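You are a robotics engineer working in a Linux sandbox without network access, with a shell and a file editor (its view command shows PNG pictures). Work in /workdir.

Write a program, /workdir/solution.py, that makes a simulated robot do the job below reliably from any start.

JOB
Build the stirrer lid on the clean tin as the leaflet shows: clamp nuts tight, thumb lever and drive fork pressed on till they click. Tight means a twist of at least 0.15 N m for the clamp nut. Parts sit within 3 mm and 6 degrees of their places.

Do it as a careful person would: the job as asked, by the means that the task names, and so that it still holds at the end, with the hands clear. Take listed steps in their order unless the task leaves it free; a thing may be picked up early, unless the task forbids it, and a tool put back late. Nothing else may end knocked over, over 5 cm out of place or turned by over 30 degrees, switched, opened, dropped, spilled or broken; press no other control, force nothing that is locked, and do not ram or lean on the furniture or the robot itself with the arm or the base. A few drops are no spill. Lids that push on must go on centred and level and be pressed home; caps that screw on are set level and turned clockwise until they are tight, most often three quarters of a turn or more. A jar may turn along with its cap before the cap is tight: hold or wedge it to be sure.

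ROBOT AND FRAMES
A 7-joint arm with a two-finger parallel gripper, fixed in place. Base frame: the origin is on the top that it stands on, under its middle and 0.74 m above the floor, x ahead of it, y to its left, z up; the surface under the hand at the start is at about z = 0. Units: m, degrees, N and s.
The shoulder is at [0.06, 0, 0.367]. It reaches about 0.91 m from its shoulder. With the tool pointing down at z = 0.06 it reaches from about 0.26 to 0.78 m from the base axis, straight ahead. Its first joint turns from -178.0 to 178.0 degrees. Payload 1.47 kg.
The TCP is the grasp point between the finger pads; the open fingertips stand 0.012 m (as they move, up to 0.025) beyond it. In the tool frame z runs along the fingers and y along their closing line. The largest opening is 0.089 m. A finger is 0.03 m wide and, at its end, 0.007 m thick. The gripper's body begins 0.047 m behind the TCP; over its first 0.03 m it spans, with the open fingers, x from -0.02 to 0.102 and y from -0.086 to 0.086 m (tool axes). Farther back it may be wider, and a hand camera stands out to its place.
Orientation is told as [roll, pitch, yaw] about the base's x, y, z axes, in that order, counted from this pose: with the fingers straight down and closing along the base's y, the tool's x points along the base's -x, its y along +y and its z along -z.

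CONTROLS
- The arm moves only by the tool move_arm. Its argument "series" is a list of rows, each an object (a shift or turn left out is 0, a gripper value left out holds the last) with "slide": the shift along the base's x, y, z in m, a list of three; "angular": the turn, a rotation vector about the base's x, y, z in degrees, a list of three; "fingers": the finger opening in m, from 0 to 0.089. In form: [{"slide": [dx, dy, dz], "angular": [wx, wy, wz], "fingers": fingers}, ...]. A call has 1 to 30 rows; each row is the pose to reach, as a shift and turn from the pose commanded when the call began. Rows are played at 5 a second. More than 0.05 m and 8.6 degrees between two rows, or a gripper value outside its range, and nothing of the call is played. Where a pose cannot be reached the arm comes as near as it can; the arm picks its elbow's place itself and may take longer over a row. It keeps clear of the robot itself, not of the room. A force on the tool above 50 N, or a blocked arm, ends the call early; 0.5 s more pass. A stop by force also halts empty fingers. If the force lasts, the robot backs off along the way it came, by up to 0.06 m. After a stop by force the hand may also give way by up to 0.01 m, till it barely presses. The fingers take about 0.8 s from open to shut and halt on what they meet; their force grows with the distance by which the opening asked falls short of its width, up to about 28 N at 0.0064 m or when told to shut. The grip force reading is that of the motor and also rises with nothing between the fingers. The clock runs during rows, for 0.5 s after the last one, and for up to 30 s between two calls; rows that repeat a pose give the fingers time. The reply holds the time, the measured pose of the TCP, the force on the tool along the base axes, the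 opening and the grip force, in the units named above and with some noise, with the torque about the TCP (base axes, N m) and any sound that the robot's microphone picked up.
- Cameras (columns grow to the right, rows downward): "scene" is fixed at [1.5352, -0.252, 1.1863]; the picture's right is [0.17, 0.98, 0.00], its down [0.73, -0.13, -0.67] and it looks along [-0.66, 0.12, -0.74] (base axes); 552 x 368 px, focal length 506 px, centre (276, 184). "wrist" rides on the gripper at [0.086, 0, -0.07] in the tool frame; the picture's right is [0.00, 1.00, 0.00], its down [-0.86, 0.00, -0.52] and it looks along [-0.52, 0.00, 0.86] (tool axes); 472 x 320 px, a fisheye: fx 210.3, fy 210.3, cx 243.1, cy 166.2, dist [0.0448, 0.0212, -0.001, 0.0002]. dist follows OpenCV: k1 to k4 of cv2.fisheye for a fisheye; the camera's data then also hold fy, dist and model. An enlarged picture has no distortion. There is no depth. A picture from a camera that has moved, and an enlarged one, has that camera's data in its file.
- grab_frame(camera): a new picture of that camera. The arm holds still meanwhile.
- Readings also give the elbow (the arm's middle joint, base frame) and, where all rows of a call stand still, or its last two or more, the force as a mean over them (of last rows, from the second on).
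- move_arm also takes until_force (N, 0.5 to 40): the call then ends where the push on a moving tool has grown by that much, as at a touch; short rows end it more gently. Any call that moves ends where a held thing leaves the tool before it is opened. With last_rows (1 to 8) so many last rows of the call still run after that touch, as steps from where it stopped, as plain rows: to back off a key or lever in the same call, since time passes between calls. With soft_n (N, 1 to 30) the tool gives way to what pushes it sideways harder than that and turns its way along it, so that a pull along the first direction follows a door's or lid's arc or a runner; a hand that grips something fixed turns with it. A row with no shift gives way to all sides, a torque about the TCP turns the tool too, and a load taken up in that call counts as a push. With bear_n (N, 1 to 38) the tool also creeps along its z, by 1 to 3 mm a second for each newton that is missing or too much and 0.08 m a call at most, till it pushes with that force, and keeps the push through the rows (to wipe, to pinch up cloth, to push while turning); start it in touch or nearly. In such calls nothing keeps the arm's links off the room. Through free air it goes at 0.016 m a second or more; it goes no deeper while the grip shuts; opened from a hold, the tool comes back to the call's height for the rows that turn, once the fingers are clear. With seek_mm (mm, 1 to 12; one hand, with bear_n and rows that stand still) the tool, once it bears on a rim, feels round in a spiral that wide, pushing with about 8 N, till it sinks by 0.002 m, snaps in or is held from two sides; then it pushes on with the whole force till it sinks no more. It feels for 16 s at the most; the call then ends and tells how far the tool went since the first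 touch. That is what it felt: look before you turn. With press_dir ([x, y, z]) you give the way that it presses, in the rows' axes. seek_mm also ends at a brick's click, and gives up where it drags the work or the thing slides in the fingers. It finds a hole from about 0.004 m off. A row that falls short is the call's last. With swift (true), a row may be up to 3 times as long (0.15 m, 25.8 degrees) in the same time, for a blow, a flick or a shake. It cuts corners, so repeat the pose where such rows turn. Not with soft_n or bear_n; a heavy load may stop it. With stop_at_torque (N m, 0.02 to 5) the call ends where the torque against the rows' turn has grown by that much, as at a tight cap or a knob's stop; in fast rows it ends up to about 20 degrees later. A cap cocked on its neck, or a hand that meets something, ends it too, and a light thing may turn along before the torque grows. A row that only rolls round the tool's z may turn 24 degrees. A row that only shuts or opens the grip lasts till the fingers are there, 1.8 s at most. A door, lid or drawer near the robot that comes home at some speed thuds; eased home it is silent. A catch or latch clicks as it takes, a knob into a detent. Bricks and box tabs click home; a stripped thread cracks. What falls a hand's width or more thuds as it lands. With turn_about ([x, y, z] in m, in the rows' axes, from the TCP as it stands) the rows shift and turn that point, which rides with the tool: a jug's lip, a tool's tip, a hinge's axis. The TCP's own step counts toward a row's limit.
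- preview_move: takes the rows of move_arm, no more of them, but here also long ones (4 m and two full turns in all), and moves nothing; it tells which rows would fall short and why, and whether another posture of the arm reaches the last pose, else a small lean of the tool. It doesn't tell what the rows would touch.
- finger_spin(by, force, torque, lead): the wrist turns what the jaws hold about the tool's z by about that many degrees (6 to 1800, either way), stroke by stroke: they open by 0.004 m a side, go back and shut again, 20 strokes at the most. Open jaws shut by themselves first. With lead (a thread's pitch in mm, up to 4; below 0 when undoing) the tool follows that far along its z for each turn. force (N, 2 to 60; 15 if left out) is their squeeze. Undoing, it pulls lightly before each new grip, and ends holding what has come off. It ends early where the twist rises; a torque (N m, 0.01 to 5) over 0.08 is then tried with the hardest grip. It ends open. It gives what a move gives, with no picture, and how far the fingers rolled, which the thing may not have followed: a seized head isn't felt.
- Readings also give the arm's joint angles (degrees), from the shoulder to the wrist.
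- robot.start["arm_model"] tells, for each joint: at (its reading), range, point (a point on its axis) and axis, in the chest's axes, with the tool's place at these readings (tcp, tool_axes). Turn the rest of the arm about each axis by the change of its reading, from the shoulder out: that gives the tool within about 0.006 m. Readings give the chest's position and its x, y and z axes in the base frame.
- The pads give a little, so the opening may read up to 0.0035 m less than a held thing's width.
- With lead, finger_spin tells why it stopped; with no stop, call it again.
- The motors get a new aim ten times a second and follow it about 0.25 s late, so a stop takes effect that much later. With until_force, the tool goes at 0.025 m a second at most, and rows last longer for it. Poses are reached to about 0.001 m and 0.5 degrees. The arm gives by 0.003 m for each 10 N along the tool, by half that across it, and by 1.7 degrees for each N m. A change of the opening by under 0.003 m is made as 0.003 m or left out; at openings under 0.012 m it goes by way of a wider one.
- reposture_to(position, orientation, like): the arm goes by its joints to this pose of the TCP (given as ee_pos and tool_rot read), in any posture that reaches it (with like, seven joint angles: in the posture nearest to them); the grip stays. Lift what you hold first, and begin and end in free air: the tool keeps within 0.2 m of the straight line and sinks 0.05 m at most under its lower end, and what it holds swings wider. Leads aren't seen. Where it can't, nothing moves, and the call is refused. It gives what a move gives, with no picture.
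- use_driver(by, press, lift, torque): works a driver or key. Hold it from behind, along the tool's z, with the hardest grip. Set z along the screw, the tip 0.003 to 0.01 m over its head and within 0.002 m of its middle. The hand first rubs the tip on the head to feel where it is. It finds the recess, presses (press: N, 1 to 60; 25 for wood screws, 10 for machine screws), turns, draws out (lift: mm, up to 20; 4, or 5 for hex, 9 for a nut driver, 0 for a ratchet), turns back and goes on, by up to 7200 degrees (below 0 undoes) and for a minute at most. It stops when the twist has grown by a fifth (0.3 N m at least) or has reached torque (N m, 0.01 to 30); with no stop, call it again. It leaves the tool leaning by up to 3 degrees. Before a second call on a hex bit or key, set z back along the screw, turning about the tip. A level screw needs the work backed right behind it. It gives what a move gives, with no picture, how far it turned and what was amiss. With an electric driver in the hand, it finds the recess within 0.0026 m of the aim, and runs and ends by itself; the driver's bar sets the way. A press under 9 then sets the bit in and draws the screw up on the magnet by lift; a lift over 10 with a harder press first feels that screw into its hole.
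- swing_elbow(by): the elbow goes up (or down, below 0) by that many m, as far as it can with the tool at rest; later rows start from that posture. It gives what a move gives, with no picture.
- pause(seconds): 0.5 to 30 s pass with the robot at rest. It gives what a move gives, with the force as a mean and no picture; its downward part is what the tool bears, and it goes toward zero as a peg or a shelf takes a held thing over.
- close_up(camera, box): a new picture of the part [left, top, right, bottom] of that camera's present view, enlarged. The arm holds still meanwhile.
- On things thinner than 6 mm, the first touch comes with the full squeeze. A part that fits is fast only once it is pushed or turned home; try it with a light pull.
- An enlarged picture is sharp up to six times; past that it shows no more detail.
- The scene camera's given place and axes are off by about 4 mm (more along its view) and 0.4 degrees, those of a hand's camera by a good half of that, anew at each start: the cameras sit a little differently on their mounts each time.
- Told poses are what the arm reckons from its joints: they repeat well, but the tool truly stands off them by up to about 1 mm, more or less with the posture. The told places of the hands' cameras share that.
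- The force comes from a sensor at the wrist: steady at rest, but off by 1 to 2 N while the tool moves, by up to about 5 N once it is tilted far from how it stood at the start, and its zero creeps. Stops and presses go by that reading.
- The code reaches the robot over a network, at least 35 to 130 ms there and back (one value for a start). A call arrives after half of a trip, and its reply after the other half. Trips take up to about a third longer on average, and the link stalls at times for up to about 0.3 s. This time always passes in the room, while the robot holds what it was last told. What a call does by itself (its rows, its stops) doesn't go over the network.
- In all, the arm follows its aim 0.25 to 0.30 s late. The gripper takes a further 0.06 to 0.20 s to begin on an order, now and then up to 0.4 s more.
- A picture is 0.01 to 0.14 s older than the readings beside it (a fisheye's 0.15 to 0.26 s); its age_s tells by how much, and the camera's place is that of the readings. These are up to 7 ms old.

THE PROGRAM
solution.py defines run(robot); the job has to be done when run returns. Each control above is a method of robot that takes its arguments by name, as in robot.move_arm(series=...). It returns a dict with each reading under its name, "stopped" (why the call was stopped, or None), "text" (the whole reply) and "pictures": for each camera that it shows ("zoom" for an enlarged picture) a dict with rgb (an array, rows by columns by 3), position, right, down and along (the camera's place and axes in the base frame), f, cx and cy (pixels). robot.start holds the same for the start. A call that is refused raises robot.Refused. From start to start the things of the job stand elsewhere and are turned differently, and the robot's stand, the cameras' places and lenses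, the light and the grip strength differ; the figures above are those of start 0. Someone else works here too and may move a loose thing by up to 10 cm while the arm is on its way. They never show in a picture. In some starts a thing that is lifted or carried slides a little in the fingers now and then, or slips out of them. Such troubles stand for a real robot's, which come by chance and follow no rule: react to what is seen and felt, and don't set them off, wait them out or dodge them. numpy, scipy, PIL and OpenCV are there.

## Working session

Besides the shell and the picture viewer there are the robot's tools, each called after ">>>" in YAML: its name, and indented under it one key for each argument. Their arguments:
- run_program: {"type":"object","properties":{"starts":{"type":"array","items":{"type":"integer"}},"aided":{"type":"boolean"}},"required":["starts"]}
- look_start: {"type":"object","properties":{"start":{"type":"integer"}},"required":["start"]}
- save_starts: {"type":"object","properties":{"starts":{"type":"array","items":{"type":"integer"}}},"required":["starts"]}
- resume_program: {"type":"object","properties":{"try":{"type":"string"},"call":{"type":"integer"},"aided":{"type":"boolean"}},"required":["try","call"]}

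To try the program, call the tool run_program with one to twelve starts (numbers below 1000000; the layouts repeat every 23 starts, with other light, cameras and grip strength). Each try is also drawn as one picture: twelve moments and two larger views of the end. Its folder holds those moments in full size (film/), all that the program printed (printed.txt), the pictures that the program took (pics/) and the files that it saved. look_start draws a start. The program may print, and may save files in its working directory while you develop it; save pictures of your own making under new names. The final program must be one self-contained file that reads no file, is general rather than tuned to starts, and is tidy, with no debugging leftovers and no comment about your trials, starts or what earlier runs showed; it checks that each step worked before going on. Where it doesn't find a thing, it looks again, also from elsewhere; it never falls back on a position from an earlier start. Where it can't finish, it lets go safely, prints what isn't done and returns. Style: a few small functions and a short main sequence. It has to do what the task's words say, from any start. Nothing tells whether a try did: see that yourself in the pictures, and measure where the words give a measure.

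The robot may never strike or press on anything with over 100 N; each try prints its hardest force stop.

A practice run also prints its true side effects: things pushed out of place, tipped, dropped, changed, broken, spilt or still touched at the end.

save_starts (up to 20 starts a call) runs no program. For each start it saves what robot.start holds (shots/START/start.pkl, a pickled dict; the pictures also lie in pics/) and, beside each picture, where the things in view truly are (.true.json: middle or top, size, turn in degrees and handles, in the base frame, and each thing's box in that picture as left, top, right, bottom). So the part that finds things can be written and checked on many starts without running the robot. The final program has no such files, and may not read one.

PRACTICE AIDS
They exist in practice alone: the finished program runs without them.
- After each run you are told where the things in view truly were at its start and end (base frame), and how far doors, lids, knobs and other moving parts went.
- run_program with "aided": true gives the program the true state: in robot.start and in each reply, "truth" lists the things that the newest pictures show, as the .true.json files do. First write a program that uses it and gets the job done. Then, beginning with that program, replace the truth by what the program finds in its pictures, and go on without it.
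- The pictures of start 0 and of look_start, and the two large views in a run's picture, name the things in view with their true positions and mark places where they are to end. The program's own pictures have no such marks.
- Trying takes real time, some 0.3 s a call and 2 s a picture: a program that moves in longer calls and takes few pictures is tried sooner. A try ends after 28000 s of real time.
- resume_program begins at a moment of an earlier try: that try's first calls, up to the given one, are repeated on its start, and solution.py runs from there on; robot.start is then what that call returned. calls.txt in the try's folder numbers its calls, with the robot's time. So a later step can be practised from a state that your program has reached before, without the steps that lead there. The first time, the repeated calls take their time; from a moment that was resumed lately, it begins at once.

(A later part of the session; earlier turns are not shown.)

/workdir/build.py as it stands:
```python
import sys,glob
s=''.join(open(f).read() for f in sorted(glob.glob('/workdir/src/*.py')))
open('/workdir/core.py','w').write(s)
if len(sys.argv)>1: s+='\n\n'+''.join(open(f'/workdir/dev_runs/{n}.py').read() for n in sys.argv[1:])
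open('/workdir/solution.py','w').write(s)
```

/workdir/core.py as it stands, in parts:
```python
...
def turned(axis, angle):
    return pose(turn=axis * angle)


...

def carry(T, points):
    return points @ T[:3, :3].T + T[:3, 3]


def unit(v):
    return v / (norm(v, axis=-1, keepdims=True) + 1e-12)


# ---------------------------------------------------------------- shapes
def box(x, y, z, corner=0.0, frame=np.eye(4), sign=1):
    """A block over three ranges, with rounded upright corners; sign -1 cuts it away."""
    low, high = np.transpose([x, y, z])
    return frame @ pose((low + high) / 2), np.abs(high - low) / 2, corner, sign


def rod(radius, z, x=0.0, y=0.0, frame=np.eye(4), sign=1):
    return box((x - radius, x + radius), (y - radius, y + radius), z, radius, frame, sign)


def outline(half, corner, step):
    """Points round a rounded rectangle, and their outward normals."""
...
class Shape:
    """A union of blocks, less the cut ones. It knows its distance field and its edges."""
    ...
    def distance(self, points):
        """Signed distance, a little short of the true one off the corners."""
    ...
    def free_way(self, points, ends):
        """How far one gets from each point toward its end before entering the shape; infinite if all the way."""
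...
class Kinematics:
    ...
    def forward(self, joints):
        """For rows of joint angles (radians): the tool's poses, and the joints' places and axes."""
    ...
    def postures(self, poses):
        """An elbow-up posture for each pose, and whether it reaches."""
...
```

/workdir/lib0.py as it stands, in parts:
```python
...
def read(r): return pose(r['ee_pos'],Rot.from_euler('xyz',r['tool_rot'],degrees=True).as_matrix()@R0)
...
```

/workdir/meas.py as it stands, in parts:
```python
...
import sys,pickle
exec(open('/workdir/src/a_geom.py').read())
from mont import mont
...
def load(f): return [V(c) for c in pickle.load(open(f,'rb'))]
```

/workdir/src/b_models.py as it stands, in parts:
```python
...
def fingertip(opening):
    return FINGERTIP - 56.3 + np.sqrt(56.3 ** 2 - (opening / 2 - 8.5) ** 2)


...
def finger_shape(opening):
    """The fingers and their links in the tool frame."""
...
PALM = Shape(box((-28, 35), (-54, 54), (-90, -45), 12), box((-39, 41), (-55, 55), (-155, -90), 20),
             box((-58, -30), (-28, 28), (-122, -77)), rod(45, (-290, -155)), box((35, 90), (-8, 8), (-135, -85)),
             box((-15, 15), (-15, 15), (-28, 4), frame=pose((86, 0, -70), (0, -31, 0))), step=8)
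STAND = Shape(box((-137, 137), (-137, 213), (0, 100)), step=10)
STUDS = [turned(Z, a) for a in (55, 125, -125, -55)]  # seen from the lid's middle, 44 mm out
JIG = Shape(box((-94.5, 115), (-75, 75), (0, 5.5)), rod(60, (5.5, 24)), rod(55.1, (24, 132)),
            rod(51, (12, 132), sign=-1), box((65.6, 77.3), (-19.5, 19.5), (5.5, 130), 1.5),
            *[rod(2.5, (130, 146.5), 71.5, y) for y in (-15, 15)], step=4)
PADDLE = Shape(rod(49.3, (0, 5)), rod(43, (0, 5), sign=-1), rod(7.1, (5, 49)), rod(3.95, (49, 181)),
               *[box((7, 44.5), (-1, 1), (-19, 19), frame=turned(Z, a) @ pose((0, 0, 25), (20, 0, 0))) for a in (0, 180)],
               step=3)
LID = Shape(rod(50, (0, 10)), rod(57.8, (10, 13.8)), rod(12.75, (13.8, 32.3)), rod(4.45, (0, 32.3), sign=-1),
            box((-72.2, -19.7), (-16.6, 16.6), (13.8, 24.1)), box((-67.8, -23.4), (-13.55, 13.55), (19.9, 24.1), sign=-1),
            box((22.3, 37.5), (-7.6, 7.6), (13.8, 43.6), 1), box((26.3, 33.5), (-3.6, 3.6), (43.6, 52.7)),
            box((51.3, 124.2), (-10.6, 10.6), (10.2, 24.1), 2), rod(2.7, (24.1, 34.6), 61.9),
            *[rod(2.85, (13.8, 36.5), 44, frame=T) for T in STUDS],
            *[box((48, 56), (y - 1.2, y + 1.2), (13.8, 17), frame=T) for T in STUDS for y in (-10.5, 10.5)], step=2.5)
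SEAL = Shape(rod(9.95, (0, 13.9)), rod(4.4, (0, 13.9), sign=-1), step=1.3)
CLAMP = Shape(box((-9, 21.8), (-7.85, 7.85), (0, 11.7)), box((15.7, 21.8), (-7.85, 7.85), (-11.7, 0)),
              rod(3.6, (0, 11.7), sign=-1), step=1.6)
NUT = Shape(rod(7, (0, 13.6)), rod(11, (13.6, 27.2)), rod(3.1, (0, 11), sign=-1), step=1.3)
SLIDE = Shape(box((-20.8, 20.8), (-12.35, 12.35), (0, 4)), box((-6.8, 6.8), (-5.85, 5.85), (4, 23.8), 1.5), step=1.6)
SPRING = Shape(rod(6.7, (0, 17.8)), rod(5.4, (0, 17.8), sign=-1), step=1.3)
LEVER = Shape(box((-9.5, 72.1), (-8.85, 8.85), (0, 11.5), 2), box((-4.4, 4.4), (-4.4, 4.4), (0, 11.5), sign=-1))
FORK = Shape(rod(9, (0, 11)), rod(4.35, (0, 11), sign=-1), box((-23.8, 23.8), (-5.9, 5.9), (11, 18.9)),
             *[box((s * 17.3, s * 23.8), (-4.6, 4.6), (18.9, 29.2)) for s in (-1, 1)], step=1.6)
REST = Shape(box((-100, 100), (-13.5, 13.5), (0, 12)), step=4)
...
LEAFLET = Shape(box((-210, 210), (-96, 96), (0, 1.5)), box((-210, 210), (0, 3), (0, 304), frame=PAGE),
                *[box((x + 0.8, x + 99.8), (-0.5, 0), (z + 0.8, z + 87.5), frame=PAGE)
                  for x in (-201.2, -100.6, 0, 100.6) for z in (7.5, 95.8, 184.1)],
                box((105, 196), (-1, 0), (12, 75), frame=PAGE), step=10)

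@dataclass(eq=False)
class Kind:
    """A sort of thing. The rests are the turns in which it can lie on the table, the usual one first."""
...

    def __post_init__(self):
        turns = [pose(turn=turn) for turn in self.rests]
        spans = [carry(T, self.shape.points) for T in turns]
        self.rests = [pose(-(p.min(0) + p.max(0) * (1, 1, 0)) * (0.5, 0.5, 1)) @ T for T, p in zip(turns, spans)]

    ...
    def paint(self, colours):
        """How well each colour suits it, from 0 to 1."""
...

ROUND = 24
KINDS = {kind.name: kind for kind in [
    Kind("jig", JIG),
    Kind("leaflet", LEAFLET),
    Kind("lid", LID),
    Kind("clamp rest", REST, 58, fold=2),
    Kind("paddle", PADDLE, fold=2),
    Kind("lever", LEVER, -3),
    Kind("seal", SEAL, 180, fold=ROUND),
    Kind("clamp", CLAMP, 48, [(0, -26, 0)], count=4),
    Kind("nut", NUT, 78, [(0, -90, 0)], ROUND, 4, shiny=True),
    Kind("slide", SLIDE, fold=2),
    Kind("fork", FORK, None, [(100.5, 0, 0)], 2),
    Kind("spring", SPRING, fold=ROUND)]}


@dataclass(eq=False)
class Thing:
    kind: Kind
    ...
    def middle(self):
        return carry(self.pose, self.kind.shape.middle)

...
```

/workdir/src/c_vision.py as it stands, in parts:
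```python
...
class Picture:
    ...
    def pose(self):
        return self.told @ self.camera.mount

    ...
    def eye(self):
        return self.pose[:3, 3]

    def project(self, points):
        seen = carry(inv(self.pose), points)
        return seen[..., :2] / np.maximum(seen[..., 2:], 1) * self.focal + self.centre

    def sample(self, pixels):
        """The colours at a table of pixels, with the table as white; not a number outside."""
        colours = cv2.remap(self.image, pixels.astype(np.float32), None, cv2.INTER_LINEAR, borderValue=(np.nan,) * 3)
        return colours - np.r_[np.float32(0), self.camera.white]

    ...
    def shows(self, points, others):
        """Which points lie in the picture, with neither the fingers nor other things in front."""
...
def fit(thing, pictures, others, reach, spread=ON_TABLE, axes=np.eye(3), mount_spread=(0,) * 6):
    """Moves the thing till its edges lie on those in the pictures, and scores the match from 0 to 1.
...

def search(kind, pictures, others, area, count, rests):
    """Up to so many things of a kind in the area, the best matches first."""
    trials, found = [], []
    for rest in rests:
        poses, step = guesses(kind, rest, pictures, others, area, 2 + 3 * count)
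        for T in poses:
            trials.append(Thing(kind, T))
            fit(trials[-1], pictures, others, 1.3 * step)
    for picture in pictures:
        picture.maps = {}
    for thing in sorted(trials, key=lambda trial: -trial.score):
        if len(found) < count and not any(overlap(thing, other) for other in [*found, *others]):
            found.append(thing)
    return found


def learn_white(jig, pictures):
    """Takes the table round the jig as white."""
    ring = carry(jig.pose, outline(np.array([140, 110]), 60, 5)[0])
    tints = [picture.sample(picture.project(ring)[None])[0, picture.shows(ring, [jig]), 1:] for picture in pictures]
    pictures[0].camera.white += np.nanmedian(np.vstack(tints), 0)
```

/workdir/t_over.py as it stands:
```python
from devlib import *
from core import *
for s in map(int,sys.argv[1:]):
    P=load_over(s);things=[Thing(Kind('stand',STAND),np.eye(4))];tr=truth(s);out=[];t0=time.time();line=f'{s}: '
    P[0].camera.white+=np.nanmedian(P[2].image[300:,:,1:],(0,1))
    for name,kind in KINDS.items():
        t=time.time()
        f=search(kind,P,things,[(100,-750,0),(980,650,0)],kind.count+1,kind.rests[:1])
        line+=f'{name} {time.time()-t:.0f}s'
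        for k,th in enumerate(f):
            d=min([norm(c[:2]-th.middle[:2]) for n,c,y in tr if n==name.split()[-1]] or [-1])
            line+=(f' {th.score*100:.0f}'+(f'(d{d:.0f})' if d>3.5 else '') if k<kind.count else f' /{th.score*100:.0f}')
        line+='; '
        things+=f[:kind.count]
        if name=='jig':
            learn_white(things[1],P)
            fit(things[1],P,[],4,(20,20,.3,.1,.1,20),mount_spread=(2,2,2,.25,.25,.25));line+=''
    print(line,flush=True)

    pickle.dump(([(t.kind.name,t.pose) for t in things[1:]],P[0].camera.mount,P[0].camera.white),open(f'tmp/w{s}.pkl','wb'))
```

```bash
cd /workdir && python - <<'E'
s=open('/workdir/src/a_geom.py').read()
s+='''
    def skin(self, step):
        """Points all over the surface."""
        points = []
        for T, half, corner, _ in self.blocks:
            for inset in np.arange(0, half[:2].min(), step):
                ring = outline(half - inset, max(corner - inset, 0), step)[0]
                points += [carry(T, ring + z * Z) for z in np.linspace(-1, 1, 2 if inset else 2 + int(2 * half[2] / step)) * half[2]]
        points = np.vstack(points)
        return points[self.distance(points) > -0.1]
'''
s=s.replace('''def carry(T, points):
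    return points @ T[:3, :3].T + T[:3, 3]
''','''def carry(T, points):
    """The points moved by a pose, or by each of several poses."""
    return points @ np.swapaxes(T[..., :3, :3], -1, -2) + (T[:3, 3] if T.ndim == 2 else T[:, None, :3, 3])


def raised(T, height):
    return pose(Z * height) @ T
''')
open('/workdir/src/a_geom.py','w').write(s)

s=open('/workdir/src/c_vision.py').read()
s=s.replace('''            fit(trials[-1], pictures, others, 1.3 * step)
''','''            trials[-1].score = fit(trials[-1], pictures, others, 1.3 * step) * on_table(trials[-1], pictures, others)
''')
s=s.replace('''def search(''','''def surroundings(thing, margin, pictures, others):
    """The colours seen on the level on which the thing lies, a margin away from it."""
    points = carry(thing.pose, thing.kind.shape.points)
    ring = np.unique(np.argmax(points[:, :2] @ outline(np.ones(3), 1, 0.1)[0][:, :2].T, 0))
    ring = points[ring] + margin * unit((points[ring] - thing.middle) * (1, 1, 0))
    ring[:, 2] = points[:, 2].min()
    return np.vstack([p.sample(p.project(ring)[None])[0, p.shows(ring, [thing, *others])] for p in pictures])


def on_table(thing, pictures, others):
    """How far what lies round the thing has the table's grey, and not the colour of the floor."""
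    return np.r_[KINDS["jig"].paint(surroundings(thing, 10, pictures, others)), 0.5].mean()


def search(''')
a=s.index('def learn_white')
s=s[:a].rstrip()+'\n'
open('/workdir/src/c_vision.py','w').write(s)
s=open('/workdir/t_over.py').read()
s=s.replace("learn_white(things[1],P)","P[0].camera.white+=np.nanmedian(surroundings(things[1],25,P,things)[:,1:],0)")
open('/workdir/t_over.py','w').write(s)

s=open('/workdir/src/b_models.py').read()
s=s.replace("STAND = Shape(box((-137, 137), (-137, 213), (0, 100)), step=10)","STAND = Shape(box((-137, 137), (-137, 213), (0, 100)), rod(68, (100, 430), 60), rod(35, (100, 900), -100, 165), step=20)")
s=s.replace("Kind(\"jig\", JIG),","Kind(\"jig\", JIG),")
a=s.index('@dataclass(eq=False)\nclass Kind');b=s.index('    def __post_init__')
s=s[:a]+'''def flats(axis, width, centre, half):
    """A place for the pads: the closing direction, the width, and points on the plane midway between the faces."""
    grid = np.stack(np.meshgrid(*[np.linspace(-h, h, 7 if h else 1) for h in half]), -1).reshape(-1, 3)
    return [(axis, width, grid + centre)]


def barrel(radius, low, high):
    return [pinch for angle in range(0, 180, 15)
            for pinch in flats(carry(turned(Z, angle), X), 2 * radius, Z * (low + high) / 2, Z * (high - low) / 2)]


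@dataclass(eq=False)
class Kind:
    """A sort of thing. The rests are the turns in which it can lie on the table, the usual one first."""
    name: str
    shape: Shape
    hue: float = None  # the angle of its tint from red toward yellow; grey things have none
    rests: list = field(default_factory=lambda: [(0, 0, 0)])
    fold: int = 1  # how often in a turn about its z it looks the same
    count: int = 1
    shiny: bool = False
    pinches: list = ()

'''+s[b:]
a=s.index('ROUND = 24');b=s.index('@dataclass(eq=False)\nclass Thing')
s=s[:a]+'''ROUND = 24
KINDS = {kind.name: kind for kind in [
    Kind("jig", JIG),
    Kind("leaflet", LEAFLET),
    Kind("lid", LID, pinches=barrel(12.9, 19, 31) + flats(Y, 15.6, (30, 0, 34), (6, 0, 8)) + flats(X, 15.6, (30, 0, 37), (0, 6, 5))),
    Kind("clamp rest", REST, 58, fold=2),
    Kind("paddle", PADDLE, fold=2, pinches=barrel(4, 152, 178)),
    Kind("lever", LEVER, -3, pinches=flats(Y, 18, (5, 0, 7), (12, 0, 4))),
    Kind("seal", SEAL, 180, fold=ROUND, pinches=barrel(10, 4, 13)),
    Kind("clamp", CLAMP, 48, [(0, -26, 0)], count=4, pinches=flats(Y, 16, (6, 0, 7.5), (12, 0, 3.5))),
    Kind("nut", NUT, 78, [(0, -90, 0), (0, 0, 0)], ROUND, 4, shiny=True, pinches=barrel(11, 17, 27)),
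    Kind("slide", SLIDE, fold=2, pinches=flats(Y, 12, (0, 0, 17), (5, 0, 6)) + flats(X, 14, (0, 0, 17), (0, 4, 6))),
    Kind("fork", FORK, None, [(100.5, 0, 0), (0, 0, 0)], 2,
         pinches=flats(X, 48, (0, 0, 20), (0, 4, 8)) + flats(Y, 18, (0, 0, 7), (0, 0, 4))),
    Kind("spring", SPRING, fold=ROUND, pinches=barrel(6.9, 7, 17))]}


'''+s[b:]
open('/workdir/src/b_models.py','w').write(s)
E
cat > src/e_plan.py <<'E'


# ---------------------------------------------------------------- planning

@lru_cache(64)
def height_patch(shape, flat_pose):
    """The first cell of a patch of mm cells that covers a shape, and the shape's height over each."""
    T = np.reshape(flat_pose, (4, 4))
    points = carry(T, shape.points)
    low, high = np.floor(points.min(0)).astype(int) - 2, np.ceil(points.max(0)).astype(int) + 2
    tops = np.stack(np.meshgrid(*map(np.arange, low[:2] + 0.5, high[:2]), high[2], indexing="ij"), -1)
    starts, ends = (carry(inv(T), tops.reshape(-1, 3) - Z * drop) for drop in (0, high[2] - low[2]))
    return low[:2], np.maximum(high[2] - shape.free_way(starts, ends), 0).reshape(tops.shape[:2])


class Relief:
    """The heights of things over the table in mm cells. The hand comes and goes from above, so it only has to stay over these."""
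    CORNER, SIZE = np.array([-300, -1000]), np.array([1600, 2000])

    def __init__(self, things):
        self.heights, self.grown = np.zeros(self.SIZE, np.float32), {}
        for thing in things:
            first, patch = height_patch(thing.kind.shape, tuple(thing.pose.flat))
            (x, y), (nx, ny) = first - self.CORNER, patch.shape
            self.heights[x:x + nx, y:y + ny] = np.maximum(self.heights[x:x + nx, y:y + ny], patch)

    def under(self, points, margin):
        """The greatest height within the margin of each point."""
        if margin not in self.grown:
            form = cv2.MORPH_ELLIPSE if margin < 10 else cv2.MORPH_RECT
            self.grown[margin] = cv2.dilate(self.heights, cv2.getStructuringElement(form, (2 * margin + 1,) * 2))
        x, y = np.moveaxis(np.clip(points[..., :2] - self.CORNER, 0, self.SIZE - 1).astype(int), -1, 0)
        return self.grown[margin][x, y]

    def room(self, points, margin):
        """How far the lowest of the points is over all that lies within the margin of it."""
        return (points[..., 2] - self.under(points, margin)).min(-1)


FINGER_SKIN = np.vstack([finger_shape(0).skin(9), (lambda p: p[p[:, 2] > 5])(Shape(*finger_shape(0).blocks, step=2.5).points)])
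PALM_SKIN = PALM.skin(11)
GAP = 4.0  # the room left between a thing and each open pad


def finger_points(tools, widths, gap=GAP):
    """Points on the fingers at each tool pose, open round things of these widths."""
    widths = np.reshape(widths, (-1, 1, 1))
    spread = np.sign(FINGER_SKIN[:, 1:2]) * (widths / 2 + gap) * tools[:, None, :3, 1]
    return carry(tools, FINGER_SKIN) + spread + (fingertip(widths) - fingertip(0)) * tools[:, None, :3, 2]


def arm_room(model, relief, joints):
    """How far forearm and wrist stay over things in these postures."""
    elbow, wrist, flange = model.forward(joints)[1][:, [3, 5, 6]].transpose(1, 0, 2)
    points = np.stack([flange, *(elbow + share * (wrist - elbow) for share in np.linspace(0, 1, 6))], 1)
    return relief.room(points, 65) - 60


def rough_cost(model, tools, widths):
    """What speaks against tool poses before any things are thought of: the table, the tilt, the reach and the wrist's twist."""
    x, z, out = tools[..., :3, 0], tools[..., :3, 2], tools[..., :3, 3] - model.shoulder
    lowest = tools[..., 2, 3] + fingertip(widths) * z[..., 2] - 16 * np.abs(x[..., 2])
    tilt = np.degrees(np.arccos(np.clip(-z[..., 2], -1, 1)))
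    twist = np.sum(unit(x * (1, 1, 0)) * unit(out * (1, 1, 0)), -1)
    wrist = norm(out - 265 * z, axis=-1)
    cost = (tilt / 45) ** 2 + 0.2 * (1 - twist) + 0.5 * np.maximum(3.5 - lowest, 0) + (np.maximum(wrist - 620, 0) / 60) ** 2
    return np.where((lowest > 1.8) & (tilt < 71) & (np.abs(tools[..., 2, 1]) < 0.05) & (wrist < 730), cost, np.inf)


def close_cost(model, relief, tools, widths):
    """What more speaks against tool poses: nearness to things, and whether the arm gets there and up again."""
    fingers = finger_points(tools, widths)
    cost = np.where((relief.room(fingers, 1) > 1.2) & (relief.room(carry(tools, PALM_SKIN), 7) > 6), 0.0, np.inf)
    cost += 1.5 * (relief.room(fingers, 2) < 1.5) + 0.5 * (relief.room(fingers, 3) < 1.7)
    for lift in (0, 60):
        free = np.flatnonzero(np.isfinite(cost))
        if len(free):
            joints, reached = model.postures(raised(tools[free], lift))
            cost[free] += np.where(reached & (arm_room(model, relief, joints) > 0), (joints[:, 6] / 3) ** 6, np.inf)
    return cost


def grasps_at(pinches):
    """Tool poses in a thing's frame for its pinches, with their widths and with costs for a scant hold."""
    poses, widths, costs = [], [], []
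    offsets = np.array([(x, 0, depth) for x in range(-12, 13, 3) for depth in np.arange(-2, 19, 1.5)])
    for (axis, width, face), sign, angle in itertools.product(pinches, (1, -1), np.arange(0, 360, 6.5)):
        y = sign * axis
        z = carry(turned(y, (angle + 182) % 364 - 182), unit(np.cross(np.cross(y, -Z if abs(y[2]) < 0.9 else X), y)))
        R = np.c_[np.cross(y, z), y, z]
        on_pad = ((face - face.mean(0)) @ R)[None] + offsets[:, None] * (1, 1, -1)
        held = np.clip(np.minimum(np.minimum(16 - np.abs(on_pad[..., 0]), -on_pad[..., 2]), 38 + on_pad[..., 2]) / 1.5, 0, 1).mean(1)
        good = held > 0.45
        T = np.tile(np.eye(4), (good.sum(), 1, 1))
        T[:, :3, :3], T[:, :3, 3] = R, face.mean(0) - (offsets[good] * (1, 1, -1) + Z * fingertip(width)) @ R.T
        poses.append(T)
        widths.append(np.full(len(T), width))
        costs.append((4 * (1 - held) ** 2 + (offsets[:, 0] / 16) ** 2 + offsets[:, 2] / 100)[good])
    return tuple(map(np.concatenate, (poses, widths, costs)))


def best_move(model, reliefs, grasps, start, ends, end_costs):
    """The best grasp with which a thing can be taken at its pose and left at one of the ends: cost, grasp, width and end."""
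    poses, widths, costs = grasps
    first = costs + rough_cost(model, start @ poses, widths)
    poses, widths, first = (a[np.isfinite(first)] for a in (poses, widths, first))
    second = np.array([cost + rough_cost(model, end @ poses, widths) for end, cost in zip(ends, end_costs)]).T
    first_known, second_known = np.zeros(first.shape, bool), np.zeros(second.shape, bool)
    for _ in range(80 if second.size else 0):
        total = first + second.min(1)
        top = np.argsort(total)[:min(120, np.isfinite(total).sum())]
        if len(fresh := top[~first_known[top]]) and not first_known[top[:20]].all():
            first[fresh] += close_cost(model, reliefs[0], start @ poses[fresh], widths[fresh])
            first_known[fresh] = True
            continue
        total = np.where(first_known[top, None], first[top, None] + second[top], np.inf)
        g, e = np.unravel_index(np.argsort(total, None)[:min(150, np.isfinite(total).sum())], total.shape)
        g = top[g]
        if not len(g):
            break
        if second_known[g[0], e[0]]:
            return total.min(), poses[g[0]], widths[g[0]], ends[e[0]]
        g, e = g[~second_known[g, e]], e[~second_known[g, e]]
        second[g, e] += close_cost(model, reliefs[1], ends[e] @ poses[g], widths[g])
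        second_known[g, e] = True
    return None


def free_spots(model, things, relief, thing):
    """A few roomy spots, within easy reach and between things that lie on the table, with a cost for each."""
    known = np.float32([point[:2] for other in things if other.middle[2] < 140 for point in [other.middle]])
    hull = cv2.convexHull(known)
    spots = np.array([(x, y, 0) for x in range(0, 800, 20) for y in range(-700, 700, 20)
                      if cv2.pointPolygonTest(hull, (x, y), True) > thing.kind.shape.radius / 2], float).reshape(-1, 3)
    room = cv2.distanceTransform(np.uint8(relief.heights == 0), cv2.DIST_L2, 3)[tuple((spots[:, :2] - relief.CORNER).astype(int).T)]
    room -= thing.kind.shape.radius
    reach = norm((spots - model.shoulder)[:, :2], axis=1)
    costs = (np.maximum(60 - room, 0) / 30) ** 2 + ((reach - 480) / 160) ** 2 + norm(spots - thing.middle, axis=1) / 600
    costs[(room < 12) | (reach > 680)] = np.inf
    best = []
    while len(best) < 8 and np.isfinite(costs).any():
        best.append((spots[costs.argmin()], costs.min()))
        costs[norm(spots - best[-1][0], axis=1) < 60] = np.inf
    return best
E
cat > t_plan.py <<'E'
from devlib import *
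from core import *
def world(s):
    W=pickle.load(open(f'tmp/w{s}.pkl','rb'))[0]
    th=[Thing(Kind('stand',STAND),np.eye(4))]+[Thing(KINDS[n],T) for n,T in W]
    for t in th[1:]: t.pose[2,3]-=carry(t.pose,t.kind.shape.points)[:,2].min()
    return th,Kinematics(pickle.load(open(f'shots/{s}/start.pkl','rb')))
G={}
def desc(r,A):
    if r is None: return 'None'
    c,g,w,e=r;t=lambda T:round(np.degrees(np.arccos(-T[2,2]))*np.sign(T[2,0]+1e-9))
    return f'c{c:.1f} w{w:.0f} t{t(A@g)}/{t(e@g)}'
for s in map(int,sys.argv[1:]):
    th,model=world(s);jig=th[1].pose;lid=raised(jig,122);line=f'{s}: '
    steps=[('paddle',raised(jig,12)),('lid',lid),('seal',raised(lid,32.5))]+[('clamp',lid@T@pose((44,0,14))) for T in STUDS]+[('nut',lid@T@pose((44,0,26))) for T in STUDS]+[('slide',lid@pose((-45.6,0,20))),('spring',lid@pose((61.9,0,24))),('lever',lid@pose((30,0,44))),('fork',raised(lid,62))]
    done=[]
    for n,goal in steps:
        t0=time.time();k=KINDS[n];t=[t for t in th if t.kind is k and t not in done][0]
        if n not in G:G[n]=grasps_at(k.pinches)
        R=Relief(th),Relief([o for o in th if o is not t])
        ends=np.array([goal@turned(Z,360*i/k.fold) for i in range(k.fold)])
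        r=None if n=='nut' else best_move(model,R,G[n],t.pose,ends,np.zeros(len(ends)))
        line+=f'{n} '
        if r is None:
            sp=free_spots(model,th,R[1],t);rest=k.rests[-1] if n in('nut','fork') else k.rests[0]
            E=[(pose(p,Z*a)@rest,c) for p,c in sp for a in range(0,360,20)]
            r=best_move(model,R,G[n],t.pose,np.array([e for e,c in E]),[c for e,c in E]);line+='STAGE '+desc(r,t.pose)+' '
            if r is not None:
                t.pose=r[3];r=best_move(model,(Relief(th),R[1]),G[n],t.pose,ends,np.zeros(len(ends)))
        line+=desc(r,t.pose)+f' {time.time()-t0:.0f}s; ';t.pose=goal;done.append(t)
    print(line,flush=True)
E
python build.py && (timeout 500 ./py t_plan.py 0 1 2 > tmp/a.txt 2>&1 & timeout 500 ./py t_plan.py 8 10 11 > tmp/b.txt 2>&1; wait; cat tmp/a.txt tmp/b.txt)
```

```text
0: paddle STAGE None None 3s; lid STAGE None None 2s; seal STAGE None None 2s; clamp STAGE None None 0s; clamp STAGE None None 0s; clamp STAGE None None 0s; clamp STAGE None None 0s; nut STAGE None None 0s; nut STAGE None None 0s; nut STAGE None None 0s; nut STAGE None None 0s; slide STAGE None None 1s; spring STAGE c2.5 w14 t-13/-13 None 14s; lever STAGE None None 0s; fork STAGE None None 0s; 
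1: paddle STAGE None None 2s; lid STAGE None None 1s; seal STAGE None None 2s; clamp STAGE None None 0s; clamp STAGE None None 0s; clamp STAGE None None 0s; clamp STAGE None None 0s; nut STAGE None None 0s; nut STAGE None None 0s; nut STAGE None None 0s; nut STAGE None None 0s; slide STAGE None None 1s; spring STAGE None None 7s; lever STAGE None None 0s; fork STAGE None None 0s; 
2: paddle STAGE None None 2s; lid STAGE None None 1s; seal STAGE None None 1s; clamp STAGE None None 0s; clamp STAGE None None 0s; clamp STAGE None None 0s; clamp STAGE None None 0s; nut STAGE None None 0s; nut STAGE None None 0s; nut STAGE None None 0s; nut STAGE None None 0s; slide STAGE None None 1s; spring STAGE c1.6 w14 t0/0 None 14s; lever STAGE None None 0s; fork STAGE None None 0s; 
8: paddle STAGE None None 3s; lid STAGE None None 2s; seal STAGE None None 2s; clamp STAGE None None 0s; clamp STAGE None None 0s; clamp STAGE None None 0s; clamp STAGE None None 0s; nut STAGE None None 0s; nut STAGE None None 0s; nut STAGE None None 0s; nut STAGE None None 0s; slide STAGE None None 1s; spring STAGE c1.9 w14 t-13/-13 None 13s; lever STAGE None None 0s; fork STAGE None None 0s; 
10: paddle STAGE None None 2s; lid STAGE None None 2s; seal STAGE None None 2s; clamp STAGE None None 0s; clamp STAGE None None 0s; clamp STAGE None None 0s; clamp STAGE None None 0s; nut STAGE None None 0s; nut STAGE None None 0s; nut STAGE None None 0s; nut STAGE None None 0s; slide STAGE None None 1s; spring c4.9 w14 t32/32 2s; lever STAGE None None 0s; fork STAGE None None 0s; 
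11: paddle STAGE None None 2s; lid STAGE None None 1s; seal STAGE None None 1s; clamp STAGE None None 0s; clamp STAGE None None 0s; clamp STAGE None None 0s; clamp STAGE None None 0s; nut STAGE None None 0s; nut STAGE None None 0s; nut STAGE None None 0s; nut STAGE None None 0s; slide STAGE None None 1s; spring STAGE c1.5 w14 t0/0 None 14s; lever STAGE None None 0s; fork STAGE None None 0s; 
```

```bash
cd /workdir && python - <<'E'
s=open('/workdir/src/e_plan.py').read()
a=s.index('FINGER_SKIN =');b=s.index('PALM_SKIN =')
s=s[:a]+'''FINGER_SKIN = np.vstack([finger_shape(2 * GAP).skin(9), Shape(*finger_shape(2 * GAP).blocks[:8], step=2.5).points])
FINGER_SKIN = FINGER_SKIN[(np.arange(len(FINGER_SKIN)) % 3 == 0) | (FINGER_SKIN[:, 2] > 0)]
'''+s[b:]
s=s.replace("GAP = 4.0  # the room left between a thing and each open pad\n","").replace("FINGER_SKIN = np.vstack","GAP = 4  # the room left between a thing and each open pad\nFINGER_SKIN = np.vstack")
s=s.replace("def finger_points(tools, widths, gap=GAP):","def finger_points(tools, widths):").replace("(widths / 2 + gap) *","widths / 2 *").replace("- fingertip(0))","- fingertip(2 * GAP))")
open('/workdir/src/e_plan.py','w').write(s)
E
python build.py && ./py -c "
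from core import *
print(len(FINGER_SKIN),len(PALM_SKIN))" && (timeout 500 ./py t_plan.py 0 1 2 > tmp/a.txt 2>&1 & timeout 500 ./py t_plan.py 8 10 11 > tmp/b.txt 2>&1; wait; cat tmp/a.txt tmp/b.txt)
```

```text
602 1228
0: paddle c0.2 w8 t-7/-7 2s; lid c2.1 w26 t-26/-26 2s; seal c0.2 w20 t0/0 1s; clamp c0.6 w16 t-19/6 1s; clamp c1.3 w16 t19/-7 0s; clamp c3.5 w16 t-39/-13 1s; clamp c1.4 w16 t26/0 1s; nut STAGE None None 0s; nut STAGE None None 0s; nut STAGE c3.7 w22 t-25/65 c0.1 w22 t0/0 1s; nut STAGE c6.1 w22 t-44/46 c0.1 w22 t0/0 2s; slide c0.1 w12 t0/0 1s; spring c0.1 w14 t0/0 1s; lever c2.5 w18 t7/6 0s; fork STAGE None None 0s; 
1: paddle c0.6 w8 t-19/-20 3s; lid c0.3 w16 t6/6 0s; seal c0.2 w20 t0/0 0s; clamp c0.7 w16 t-19/6 0s; clamp c1.3 w16 t-26/0 1s; clamp c2.0 w16 t20/-7 1s; clamp c1.1 w16 t-26/0 1s; nut STAGE c4.1 w22 t-25/65 c0.1 w22 t0/0 1s; nut STAGE None None 0s; nut STAGE None None 0s; nut STAGE None None 0s; slide c0.6 w12 t20/19 1s; spring c0.3 w14 t-13/-13 1s; lever c2.6 w18 t0/0 0s; fork STAGE None None 0s; 
2: paddle c0.4 w8 t-13/-13 1s; lid STAGE None None 3s; seal c0.2 w20 t0/0 0s; clamp STAGE c1.5 w16 t-13/-13 c1.4 w16 t-7/19 1s; clamp c1.1 w16 t-20/7 0s; clamp c2.0 w16 t13/-13 2s; clamp c0.7 w16 t19/-6 0s; nut STAGE c3.7 w22 t-38/52 c0.1 w22 t0/0 1s; nut STAGE c4.7 w22 t-25/65 c0.1 w22 t0/0 1s; nut STAGE None None 0s; nut STAGE c5.8 w22 t-31/59 c0.1 w22 t0/0 1s; slide c0.2 w12 t0/0 0s; spring c0.1 w14 t0/0 0s; lever c3.0 w18 t13/13 0s; fork STAGE None None 0s; 
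8: paddle c0.6 w8 t-20/-20 3s; lid STAGE None None 3s; seal c0.2 w20 t0/0 1s; clamp c0.7 w16 t-19/6 0s; clamp c1.3 w16 t19/-7 1s; clamp c1.8 w16 t6/-20 1s; clamp c3.5 w16 t0/-26 1s; nut STAGE c3.8 w22 t-25/65 c0.1 w22 t0/0 2s; nut STAGE c3.6 w22 t-38/52 c0.1 w22 t0/0 1s; nut STAGE c3.2 w22 t-25/65 c0.1 w22 t0/0 1s; nut STAGE None None 0s; slide c3.3 w14 t-26/-26 2s; spring c0.1 w14 t0/0 1s; lever c0.5 w18 t0/0 0s; fork STAGE None None 0s; 
10: paddle c1.7 w8 t32/33 1s; lid c0.2 w16 t-7/-6 1s; seal c0.2 w20 t0/0 1s; clamp c1.8 w16 t6/-20 1s; clamp c4.1 w16 t-7/-33 1s; clamp c1.2 w16 t-26/0 0s; clamp c1.1 w16 t-19/6 1s; nut STAGE c2.9 w22 t-25/65 c0.1 w22 t0/0 1s; nut STAGE None None 0s; nut STAGE None None 0s; nut STAGE c4.4 w22 t-25/65 c0.1 w22 t0/0 1s; slide c0.1 w12 t6/7 0s; spring c1.7 w14 t32/32 0s; lever c0.9 w18 t0/0 1s; fork STAGE None None 0s; 
11: paddle c0.5 w8 t-20/-20 3s; lid c2.4 w26 t26/26 2s; seal c0.2 w20 t0/0 0s; clamp c1.3 w16 t-6/19 0s; clamp c1.3 w16 t-19/7 0s; clamp c3.0 w16 t-19/7 1s; clamp c1.6 w16 t-6/19 1s; nut STAGE None None 0s; nut STAGE c4.3 w22 t-38/52 c0.1 w22 t0/0 1s; nut STAGE c3.5 w22 t-25/65 c0.1 w22 t0/0 1s; nut STAGE None None 0s; slide c0.5 w12 t-13/-13 1s; spring c0.1 w14 t0/0 1s; lever c0.4 w18 t0/0 0s; fork STAGE None None 0s; 
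```

```bash
cd /workdir && cat > tmp/t.py <<'E'
import sys;sys.argv=sys.argv[:1]
from t_plan import *
def why(model,R,A,G):
    poses,widths,costs=G;c=costs+rough_cost(model,A@poses,widths);ok=np.isfinite(c);T=A@poses[ok];w=widths[ok];c=c[ok]
    tilt=np.round(np.degrees(np.arccos(-T[:,2,2]))*np.sign(T[:,2,0]+1e-9));lean=np.sign(np.round((poses[ok])[:,2,2],2))
    f=R.room(finger_points(T,w),1)>1.2;p=R.room(carry(T,PALM_SKIN),7)>6
    out=''
    for key in sorted(set(zip(lean,tilt))):
        m=(lean==key[0])&(tilt==key[1]);
        if key[0]>=0:continue
        q,r=model.postures(T[m][:1]);out+=f'{key[1]:.0f}:{m.sum()},{(f&m).sum()},{(f&p&m).sum()},{int(r[0])}{int(arm_room(model,R,q)[0]>0)} '
    print(out)
for s,n in [(1,'nut'),(1,'fork')]:
    th,model=world(s);R=Relief(th);G=grasps_at(KINDS[n].pinches)
    for t in th:
        if t.kind.name==n: print(n,t.middle.round(),t.pose[:3,2].round(2));why(model,R,t.pose,G)
    t=[t for t in th if t.kind.name==n][0];t.pose=pose((600,-130,0),Z*70)@t.kind.rests[-1];print('upright');why(model,Relief([o for o in th if o is not t]),t.pose,G)
E
./py tmp/t.py
```

```text
nut [291. 410.  11.] [ 0.88 -0.48 -0.  ]
-71:16,16,0,11 -64:12,12,0,11 -58:12,12,0,11 -51:11,11,0,11 -45:11,11,8,11 -38:12,12,12,11 -32:13,13,13,11 -25:17,17,17,11 -19:23,23,23,11 -12:34,34,34,11 -6:45,45,45,11 6:45,45,45,11 12:34,34,34,11 19:23,23,23,11 25:17,17,17,11 32:13,13,13,11 38:12,12,12,11 45:11,11,11,11 51:11,11,11,11 58:12,12,12,11 64:12,12,1,11 71:16,16,0,11 
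nut [325. 155.  11.] [ 0.24 -0.97 -0.  ]
-71:16,16,0,10 -64:12,12,0,11 -58:12,12,0,11 -51:11,11,0,11 -45:11,11,0,11 -38:12,12,0,11 -32:13,13,13,11 -25:17,17,17,11 -19:23,23,23,11 -12:34,34,34,11 -6:45,45,45,11 6:45,45,45,11 12:34,34,34,11 19:23,23,23,11 25:17,17,17,11 32:13,13,13,01 38:12,12,12,01 45:11,11,11,00 51:11,11,11,01 58:12,12,7,01 64:12,12,0,00 71:16,16,0,00 
nut [340.  16.  11.] [-0.97  0.26  0.  ]
-70:16,15,0,00 -64:12,12,0,00 -57:12,12,0,00 -51:11,11,0,00 -44:11,11,0,00 -38:12,12,0,10 -31:13,13,0,10 -25:17,17,17,10 -18:23,23,23,10 -12:34,34,34,10 -5:45,43,43,11 5:45,43,23,11 12:34,34,34,11 18:23,23,23,10 25:17,17,17,10 31:13,13,2,10 38:12,12,0,10 44:11,11,0,00 51:11,11,0,00 57:12,12,0,00 64:12,12,0,00 70:16,15,0,00 
nut [483. 158.  11.] [ 0.78 -0.63 -0.  ]
-71:16,0,0,10 -64:12,0,0,10 -58:12,0,0,10 -51:11,0,0,10 -45:11,8,0,10 -38:12,12,0,10 -32:13,13,0,10 -25:17,17,15,10 -19:23,23,23,10 -12:34,34,34,10 -6:45,45,45,11 6:45,45,45,11 12:34,34,34,11 19:23,23,23,10 25:17,17,17,10 32:13,13,0,10 38:12,12,0,10 45:11,8,0,10 51:11,0,0,10 58:12,0,0,10 64:12,0,0,10 71:16,0,0,10 
upright
-65:957,865,0,10 -59:992,943,0,10 -52:1078,1066,8,00 -46:1205,1205,424,00 -39:1544,1544,879,00 -33:1872,1872,1330,00 -26:2088,2088,1743,10 -20:2208,2208,1932,10 -13:2376,2376,2079,10 -7:2544,2544,2226,01 0:2592,2592,2340,01 7:2544,2544,2470,01 13:2376,2376,2376,01 20:2208,2208,2110,01 26:2088,2088,1794,01 33:1872,1872,1468,01 39:1544,1544,1113,01 46:1205,1205,809,10 52:1078,1066,660,10 59:992,943,297,10 65:957,865,84,10 
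fork [ 747. -321.    8.] [ 0.35 -0.92 -0.18]

upright
-65:56,17,0,10 -59:57,31,0,10 -52:57,45,0,00 -46:58,56,0,00 -39:72,72,12,00 -33:134,134,70,10 -26:146,146,118,10 -20:170,170,170,10 -13:192,192,192,10 -7:232,232,232,01 0:266,266,266,01 7:232,232,232,01 13:192,192,192,01 20:170,170,170,01 26:146,146,121,01 33:134,134,70,01 39:72,72,12,01 46:58,56,4,10 52:57,45,4,10 59:57,31,0,10 65:56,17,0,10 
```

```bash
cd /workdir && python - <<'E'
s=open('/workdir/src/e_plan.py').read()
s=s.replace('''    elbow, wrist, flange = model.forward(joints)[1][:, [3, 5, 6]].transpose(1, 0, 2)
    points = np.stack([flange, *(elbow + share * (wrist - elbow) for share in np.linspace(0, 1, 6))], 1)
    return relief.room(points, 65) - 60
''','''    elbow, wrist = model.forward(joints)[1][:, [3, 5]].transpose(1, 0, 2)
    return relief.room(np.stack([elbow + share * (wrist - elbow) for share in np.linspace(0, 1, 6)], 1), 65) - 65
''').replace("(tilt < 71)","(tilt < 92)").replace("for (axis, width, face), sign","for (axis, width, face, cost), sign").replace("costs.append((4 *","costs.append((cost + 4 *").replace("held > 0.45","held > 0.36")
s=s.replace("for x in range(-12, 13, 3) for depth in np.arange(-2, 19, 1.5)]","for x in range(-12, 13, 3) for depth in (-1, 0, 1, 2, 3, 4, 5, 6.5, 8, 10, 12, 15, 18)]")
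open('/workdir/src/e_plan.py','w').write(s)
s=open('/workdir/src/b_models.py').read()
s=s.replace("def flats(axis, width, centre, half):","def flats(axis, width, centre, half, cost=0):").replace("grid + centre)]","grid + centre, cost)]")
a=s.index('def barrel(');b=s.index('@dataclass(eq=False)\nclass Kind')
s=s[:a]+'''def barrel(radius, centre, half, cost=0, every=15):
    """Places for the pads on an upright cylinder."""
    return [flats(carry(turned(Z, angle), X), 2 * radius, centre, Z * half, cost)[0] for angle in range(0, 180, every)]


'''+s[b:]
s=s.replace("pinches=barrel(12.9, 19, 31) + flats(Y, 15.6, (30, 0, 34), (6, 0, 8)) + flats(X, 15.6, (30, 0, 37), (0, 6, 5))),",
"""pinches=barrel(12.9, Z * 25, 6) + flats(Y, 15.6, (30, 0, 34), (6, 0, 8)) + flats(X, 15.6, (30, 0, 37), (0, 6, 5))
         + [pinch for T in STUDS for pinch in barrel(3, carry(T, 44 * X + 29 * Z), 7, 6, 30)]),""")
s=s.replace("barrel(4, 152, 178)","barrel(4, Z * 165, 13)").replace("barrel(10, 4, 13)","barrel(10, Z * 8.5, 4.5)").replace("barrel(11, 17, 27)","barrel(11, Z * 22, 5)").replace("barrel(6.9, 7, 17)","barrel(6.9, Z * 12, 5)")
s=s.replace("flats(X, 48, (0, 0, 20), (0, 4, 8))","flats(X, 48, (0, 0, 19), (0, 5, 7))")
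open('/workdir/src/b_models.py','w').write(s)
s=open('/workdir/t_plan.py').read()
s=s.replace("""            if r is not None:
""","""            if r is None:
                E=[(pose(p,Z*a)@k.rests[0],c) for p,c in sp for a in range(0,360,20)]
                r=best_move(model,R,G[n],t.pose,np.array([e for e,c in E]),[c for e,c in E]);line+='HAUL '+desc(r,t.pose)+' ';r=None
            if r is not None:
""")
open('/workdir/t_plan.py','w').write(s)
E
python build.py && (timeout 550 ./py t_plan.py 0 1 2 3 4 5 > tmp/a.txt 2>&1 & timeout 550 ./py t_plan.py 6 7 8 9 10 11 > tmp/b.txt 2>&1; wait; cat tmp/a.txt tmp/b.txt | sed -E 's/ c0.[0-9] w[0-9]+ t0\/0//g; s/ [0-9]s;/;/g; s/ w(22|16|20|14|8|12) / /g')
```

```text
0: paddle c0.2 t-7/-7; lid c2.1 w26 t-32/-33; seal; clamp c0.7 t-13/13; clamp c1.3 t13/-13; clamp STAGE c3.2 t-33/-33 c1.0 t26/0; clamp c1.3 t26/0; nut STAGE None HAUL c0.6 t1/1 None; nut STAGE c4.3 t-45/46; nut STAGE c3.7 t-25/65; nut STAGE None HAUL c1.1 t-1/-1 None; slide; spring; lever c2.4 w18 t7/6; fork c4.9 w48 t36/-65; 
1: paddle c0.6 t-19/-20; lid c0.3 t6/6; seal; clamp c0.7 t-13/13; clamp c1.4 t-13/13; clamp c1.9 t13/-13; clamp c1.2 t-26/0; nut STAGE c4.2 t-38/52; nut STAGE None HAUL c0.8 t-1/-1 None; nut STAGE None HAUL c0.8 t12/12 None; nut STAGE None HAUL c0.8 t1/1 None; slide; spring c0.1 t-7/-7; lever c2.5 w18 t0/0; fork STAGE None HAUL c4.1 w48 t23/23 None; 
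2: paddle c0.4 t-13/-13; lid STAGE None HAUL None None; seal; clamp c3.2 t-7/-32; clamp c1.2 t-13/13; clamp c1.7 t13/-13; clamp c0.8 t13/-13; nut STAGE c3.6 t-38/52; nut STAGE c4.8 t-25/65; nut STAGE None HAUL c0.7 t-7/-8 None; nut STAGE None HAUL c0.8 t-1/-1 None; slide; spring; lever c2.9 w18 t19/19; fork STAGE None HAUL None None; 
3: paddle c0.4 t-13/-13; lid c0.9 w26 t-13/-13; seal c1.3 t-19/-19; clamp c0.8 t-13/13; clamp c0.9 t13/-13; clamp c1.2 t13/-13; clamp c0.9 t13/-13; nut STAGE c3.5 t-25/65; nut STAGE c3.4 t-25/65; nut STAGE c3.6 t-25/65; nut STAGE c3.2 t-25/65; slide c0.2 t6/7; spring; lever c1.8 w18 t0/0; fork c6.1 w48 t-16/85; 
4: paddle; lid c1.2 w26 t-20/-20; seal c0.6 t7/6; clamp c1.6 t13/-13; clamp c2.3 t-7/-33; clamp c0.9 t19/-6; clamp c0.9 t13/-13; nut STAGE c6.6 t-32/59; nut STAGE c3.3 t-25/65; nut STAGE None HAUL c1.2 t27/27 None; nut STAGE None HAUL c0.3 t1/1 None; slide; spring c0.1 t6/6; lever c1.8 w18 t-6/-6; fork STAGE None HAUL c7.6 w48 t62/62 None; 
5: paddle c0.4 t-13/-13; lid STAGE None HAUL None None; seal c0.6 t7/7; clamp c0.7 t-13/13; clamp c1.0 t13/-13; clamp c1.0 t20/-6; clamp c5.0 t-13/-39; nut STAGE c3.9 t-25/65; nut STAGE None HAUL c0.8 t-8/-8 None; nut STAGE c3.4 t-25/65; nut STAGE c3.5 t-25/65; slide c0.8 t13/13; spring; lever c1.9 w18 t0/0; fork STAGE None HAUL c1.8 w48 t3/3 None; 
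6: paddle; lid c2.0 w26 t26/26; seal; clamp c0.7 t-13/13; clamp c1.2 t-26/0; clamp STAGE c2.0 t7/7 c5.3 t-13/-39; clamp c1.1 t13/-13; nut STAGE c4.2 t45/-46; nut STAGE None HAUL c0.4 t-1/-1 None; nut STAGE None HAUL c0.2 t-1/-1 None; nut STAGE c3.4 t-38/52; slide; spring c0.1 t-7/-7; lever c3.1 w18 t-6/-7; fork c5.6 w48 t22/-78; 
7: paddle c0.3 t-13/-13; lid STAGE None HAUL None None; seal; clamp c3.1 t-7/-33; clamp c1.3 t20/-7; clamp c1.8 t13/-13; clamp c0.9 t13/-13; nut STAGE c3.4 t-25/65; nut STAGE c3.6 t-25/65; nut STAGE None HAUL None None; nut STAGE None HAUL c0.7 t-1/-1 None; slide; spring; lever c1.3 w18 t7/7; fork STAGE None HAUL None None; 
8: paddle c0.6 t-20/-20; lid STAGE None HAUL None None; seal; clamp c0.8 t-13/13; clamp c1.0 t13/-13; clamp c1.7 t13/-13; clamp c1.5 t6/-19; nut STAGE c3.8 t-38/52; nut STAGE c3.5 t-38/52; nut STAGE c3.3 t-25/65; nut STAGE None HAUL c0.5 t8/8 None; slide c2.8 t-26/-26; spring; lever; fork c10.7 w48 t-9/91; 
9: paddle c0.3 t-13/-13; lid c1.3 t26/26; seal; clamp c2.7 t0/-26; clamp c1.3 t-20/6; clamp c1.4 t7/-20; clamp c1.2 t13/-13; nut STAGE c4.2 t-45/46; nut STAGE c4.2 t-25/65; nut STAGE None HAUL c0.7 t-1/-1 None; nut STAGE None HAUL c0.3 t-1/-1 None; slide c1.0 t19/19; spring; lever; fork c5.0 w48 t22/-78; 
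10: paddle c1.7 t32/33; lid c0.2 t-7/-6; seal; clamp c1.5 t13/-13; clamp c3.1 t-7/-33; clamp c1.3 t-19/6; clamp c1.3 t-19/6; nut STAGE c3.0 t-25/65; nut STAGE None HAUL c0.3 t1/1 None; nut STAGE None HAUL c1.7 t14/14 None; nut STAGE c4.4 t-25/65; slide c0.1 t6/7; spring c1.7 t32/32; lever; fork c4.9 w48 t16/-84; 
11: paddle c0.5 t-20/-20; lid c2.4 w26 t26/26; seal; clamp c1.3 t-6/19; clamp c1.4 t-13/13; clamp c3.0 t-13/13; clamp c1.6 t-6/19; nut STAGE None HAUL c3.3 t-40/-40 None; nut STAGE c4.1 t-38/52; nut STAGE c3.6 t-38/52; nut STAGE None HAUL c0.9 t-14/-14 None; slide; spring; lever; fork STAGE None HAUL c1.5 w48 t3/3 None; 
```

```bash
cd /workdir && cat > tmp/t.py <<'E'
import sys;sys.argv=sys.argv[:1]
from t_plan import *
def why(model,R,A,G,sel=-1):
    poses,widths,costs=G;c=costs+rough_cost(model,A@poses,widths);ok=np.isfinite(c);T=A@poses[ok];w=widths[ok];c=c[ok]
    tilt=np.round(np.degrees(np.arccos(-T[:,2,2]))*np.sign(T[:,2,0]+1e-9));lean=np.sign(np.round((poses[ok])[:,2,2],2))
    f=R.room(finger_points(T,w),1)>1.2;p=R.room(carry(T,PALM_SKIN),7)>6
    out=''
    for key in sorted(set(zip(lean,tilt))):
        m=(lean==key[0])&(tilt==key[1]);
        if key[0]!=sel or not (f&p&m).any() or abs(key[1])<18:continue
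        i=np.flatnonzero(f&p&m)[:200];q,r=model.postures(T[i]);r2=model.postures(raised(T[i],60))[1];out+=f'{key[1]:.0f}:{len(i)},{r.sum()},{(r&r2).sum()},{(r&(arm_room(model,R,q)>0)).sum()} '
        if not r.any():out+=str(np.degrees(q[0]).round().astype(int).tolist()).replace(' ','')+' '
    print(out)
for s,n in [(1,'nut'),(6,'nut'),(8,'lid'),(7,'fork')]:
    th,model=world(s);th=[t for t in th if t.kind.name!='paddle'];R=Relief(th);G=grasps_at(KINDS[n].pinches)
    for t in th:
        if t.kind.name==n: print(n,t.middle.round(),t.pose[:3,2].round(2));why(model,R,t.pose,G);(n=='fork') and why(model,R,t.pose,G,1)
E
./py tmp/t.py
```

```text
nut [291. 410.  11.] [ 0.88 -0.48 -0.  ]
-45:13,13,13,13 -38:19,19,19,19 -32:22,22,22,22 -25:24,24,24,24 -19:33,33,33,33 19:33,33,33,33 25:24,24,24,24 32:22,22,22,22 38:19,19,19,19 45:18,18,18,18 51:16,16,16,16 58:17,17,17,17 64:3,3,3,3 
nut [325. 155.  11.] [ 0.24 -0.97 -0.  ]
-38:1,1,1,1 -32:22,22,22,22 -25:24,24,24,24 -19:33,33,33,33 19:33,33,33,33 25:24,24,24,24 32:22,1,1,1 38:19,0,0,0 [-10,47,-1,134,-114,-39,-2] 45:18,0,0,0 [-13,52,-1,130,-116,-45,-3] 51:16,0,0,0 [-15,58,-1,125,-117,-51,-4] 58:9,0,0,0 [-17,64,-2,120,-119,-57,-4] 
nut [340.  16.  11.] [-0.97  0.26  0.  ]
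-38:3,3,0,0 -31:22,22,0,0 -25:24,24,0,0 -18:33,33,0,0 18:33,33,9,0 25:24,24,0,0 31:22,22,0,0 38:3,3,0,0 
nut [483. 158.  11.] [ 0.78 -0.63 -0.  ]
-25:22,22,22,22 -19:33,33,33,33 19:33,33,33,33 25:24,24,24,24 
nut [349. 426.  11.] [-0.82 -0.57 -0.  ]
-45:13,0,0,0 [72,52,0,136,33,-51,-174] -38:19,0,0,0 [71,47,0,136,34,-41,-177] -32:22,0,0,0 [70,43,0,135,37,-30,178] -25:24,17,17,17 -19:33,33,33,33 19:33,33,33,33 25:24,24,24,24 32:22,22,22,22 38:19,19,19,19 45:18,18,18,16 51:16,16,16,0 58:17,17,17,0 64:18,18,18,0 
nut [566. 179.  11.] [-0.02 -1.   -0.  ]
-32:3,3,3,3 -25:13,13,13,13 -19:27,27,27,27 19:33,33,33,33 25:24,24,24,24 32:15,15,15,15 
nut [538. 224.  11.] [-0.19 -0.98  0.  ]
-38:1,1,1,1 -31:18,18,18,18 -25:24,24,24,24 -18:32,32,32,32 18:32,32,32,32 25:24,24,24,24 31:22,22,22,22 38:19,19,19,19 
nut [460. 348.  11.] [ 0.85 -0.53 -0.  ]
-45:13,13,13,13 -38:19,19,19,19 -32:22,22,22,22 -25:24,24,24,24 -19:33,33,33,33 19:33,33,33,33 25:24,24,24,24 32:22,22,22,22 38:19,19,19,19 45:18,18,18,18 51:16,16,16,16 58:15,15,15,15 
lid [ 847. -227.   26.] [ 0. -0.  1.]
-52:200,128,128,97 -46:100,62,62,0 -45:200,165,165,130 -39:200,145,145,145 -33:139,59,59,56 -32:200,190,190,190 -26:200,103,103,103 -20:80,3,3,3 -19:200,35,35,35 19:200,79,79,79 20:80,3,3,3 26:200,158,158,158 32:200,190,190,190 33:139,59,59,57 39:200,145,145,145 45:200,200,200,143 46:101,63,63,0 52:200,164,164,96 58:200,168,168,104 59:23,3,3,0 65:143,78,78,30 71:58,11,11,0 
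fork [ 757. -427.    8.] [-0.95  0.27 -0.18]
22:10,0,0,0 [-35,95,12,36,-5,46,-19] 29:4,0,0,0 [-38,90,16,36,-7,33,-21] 
```

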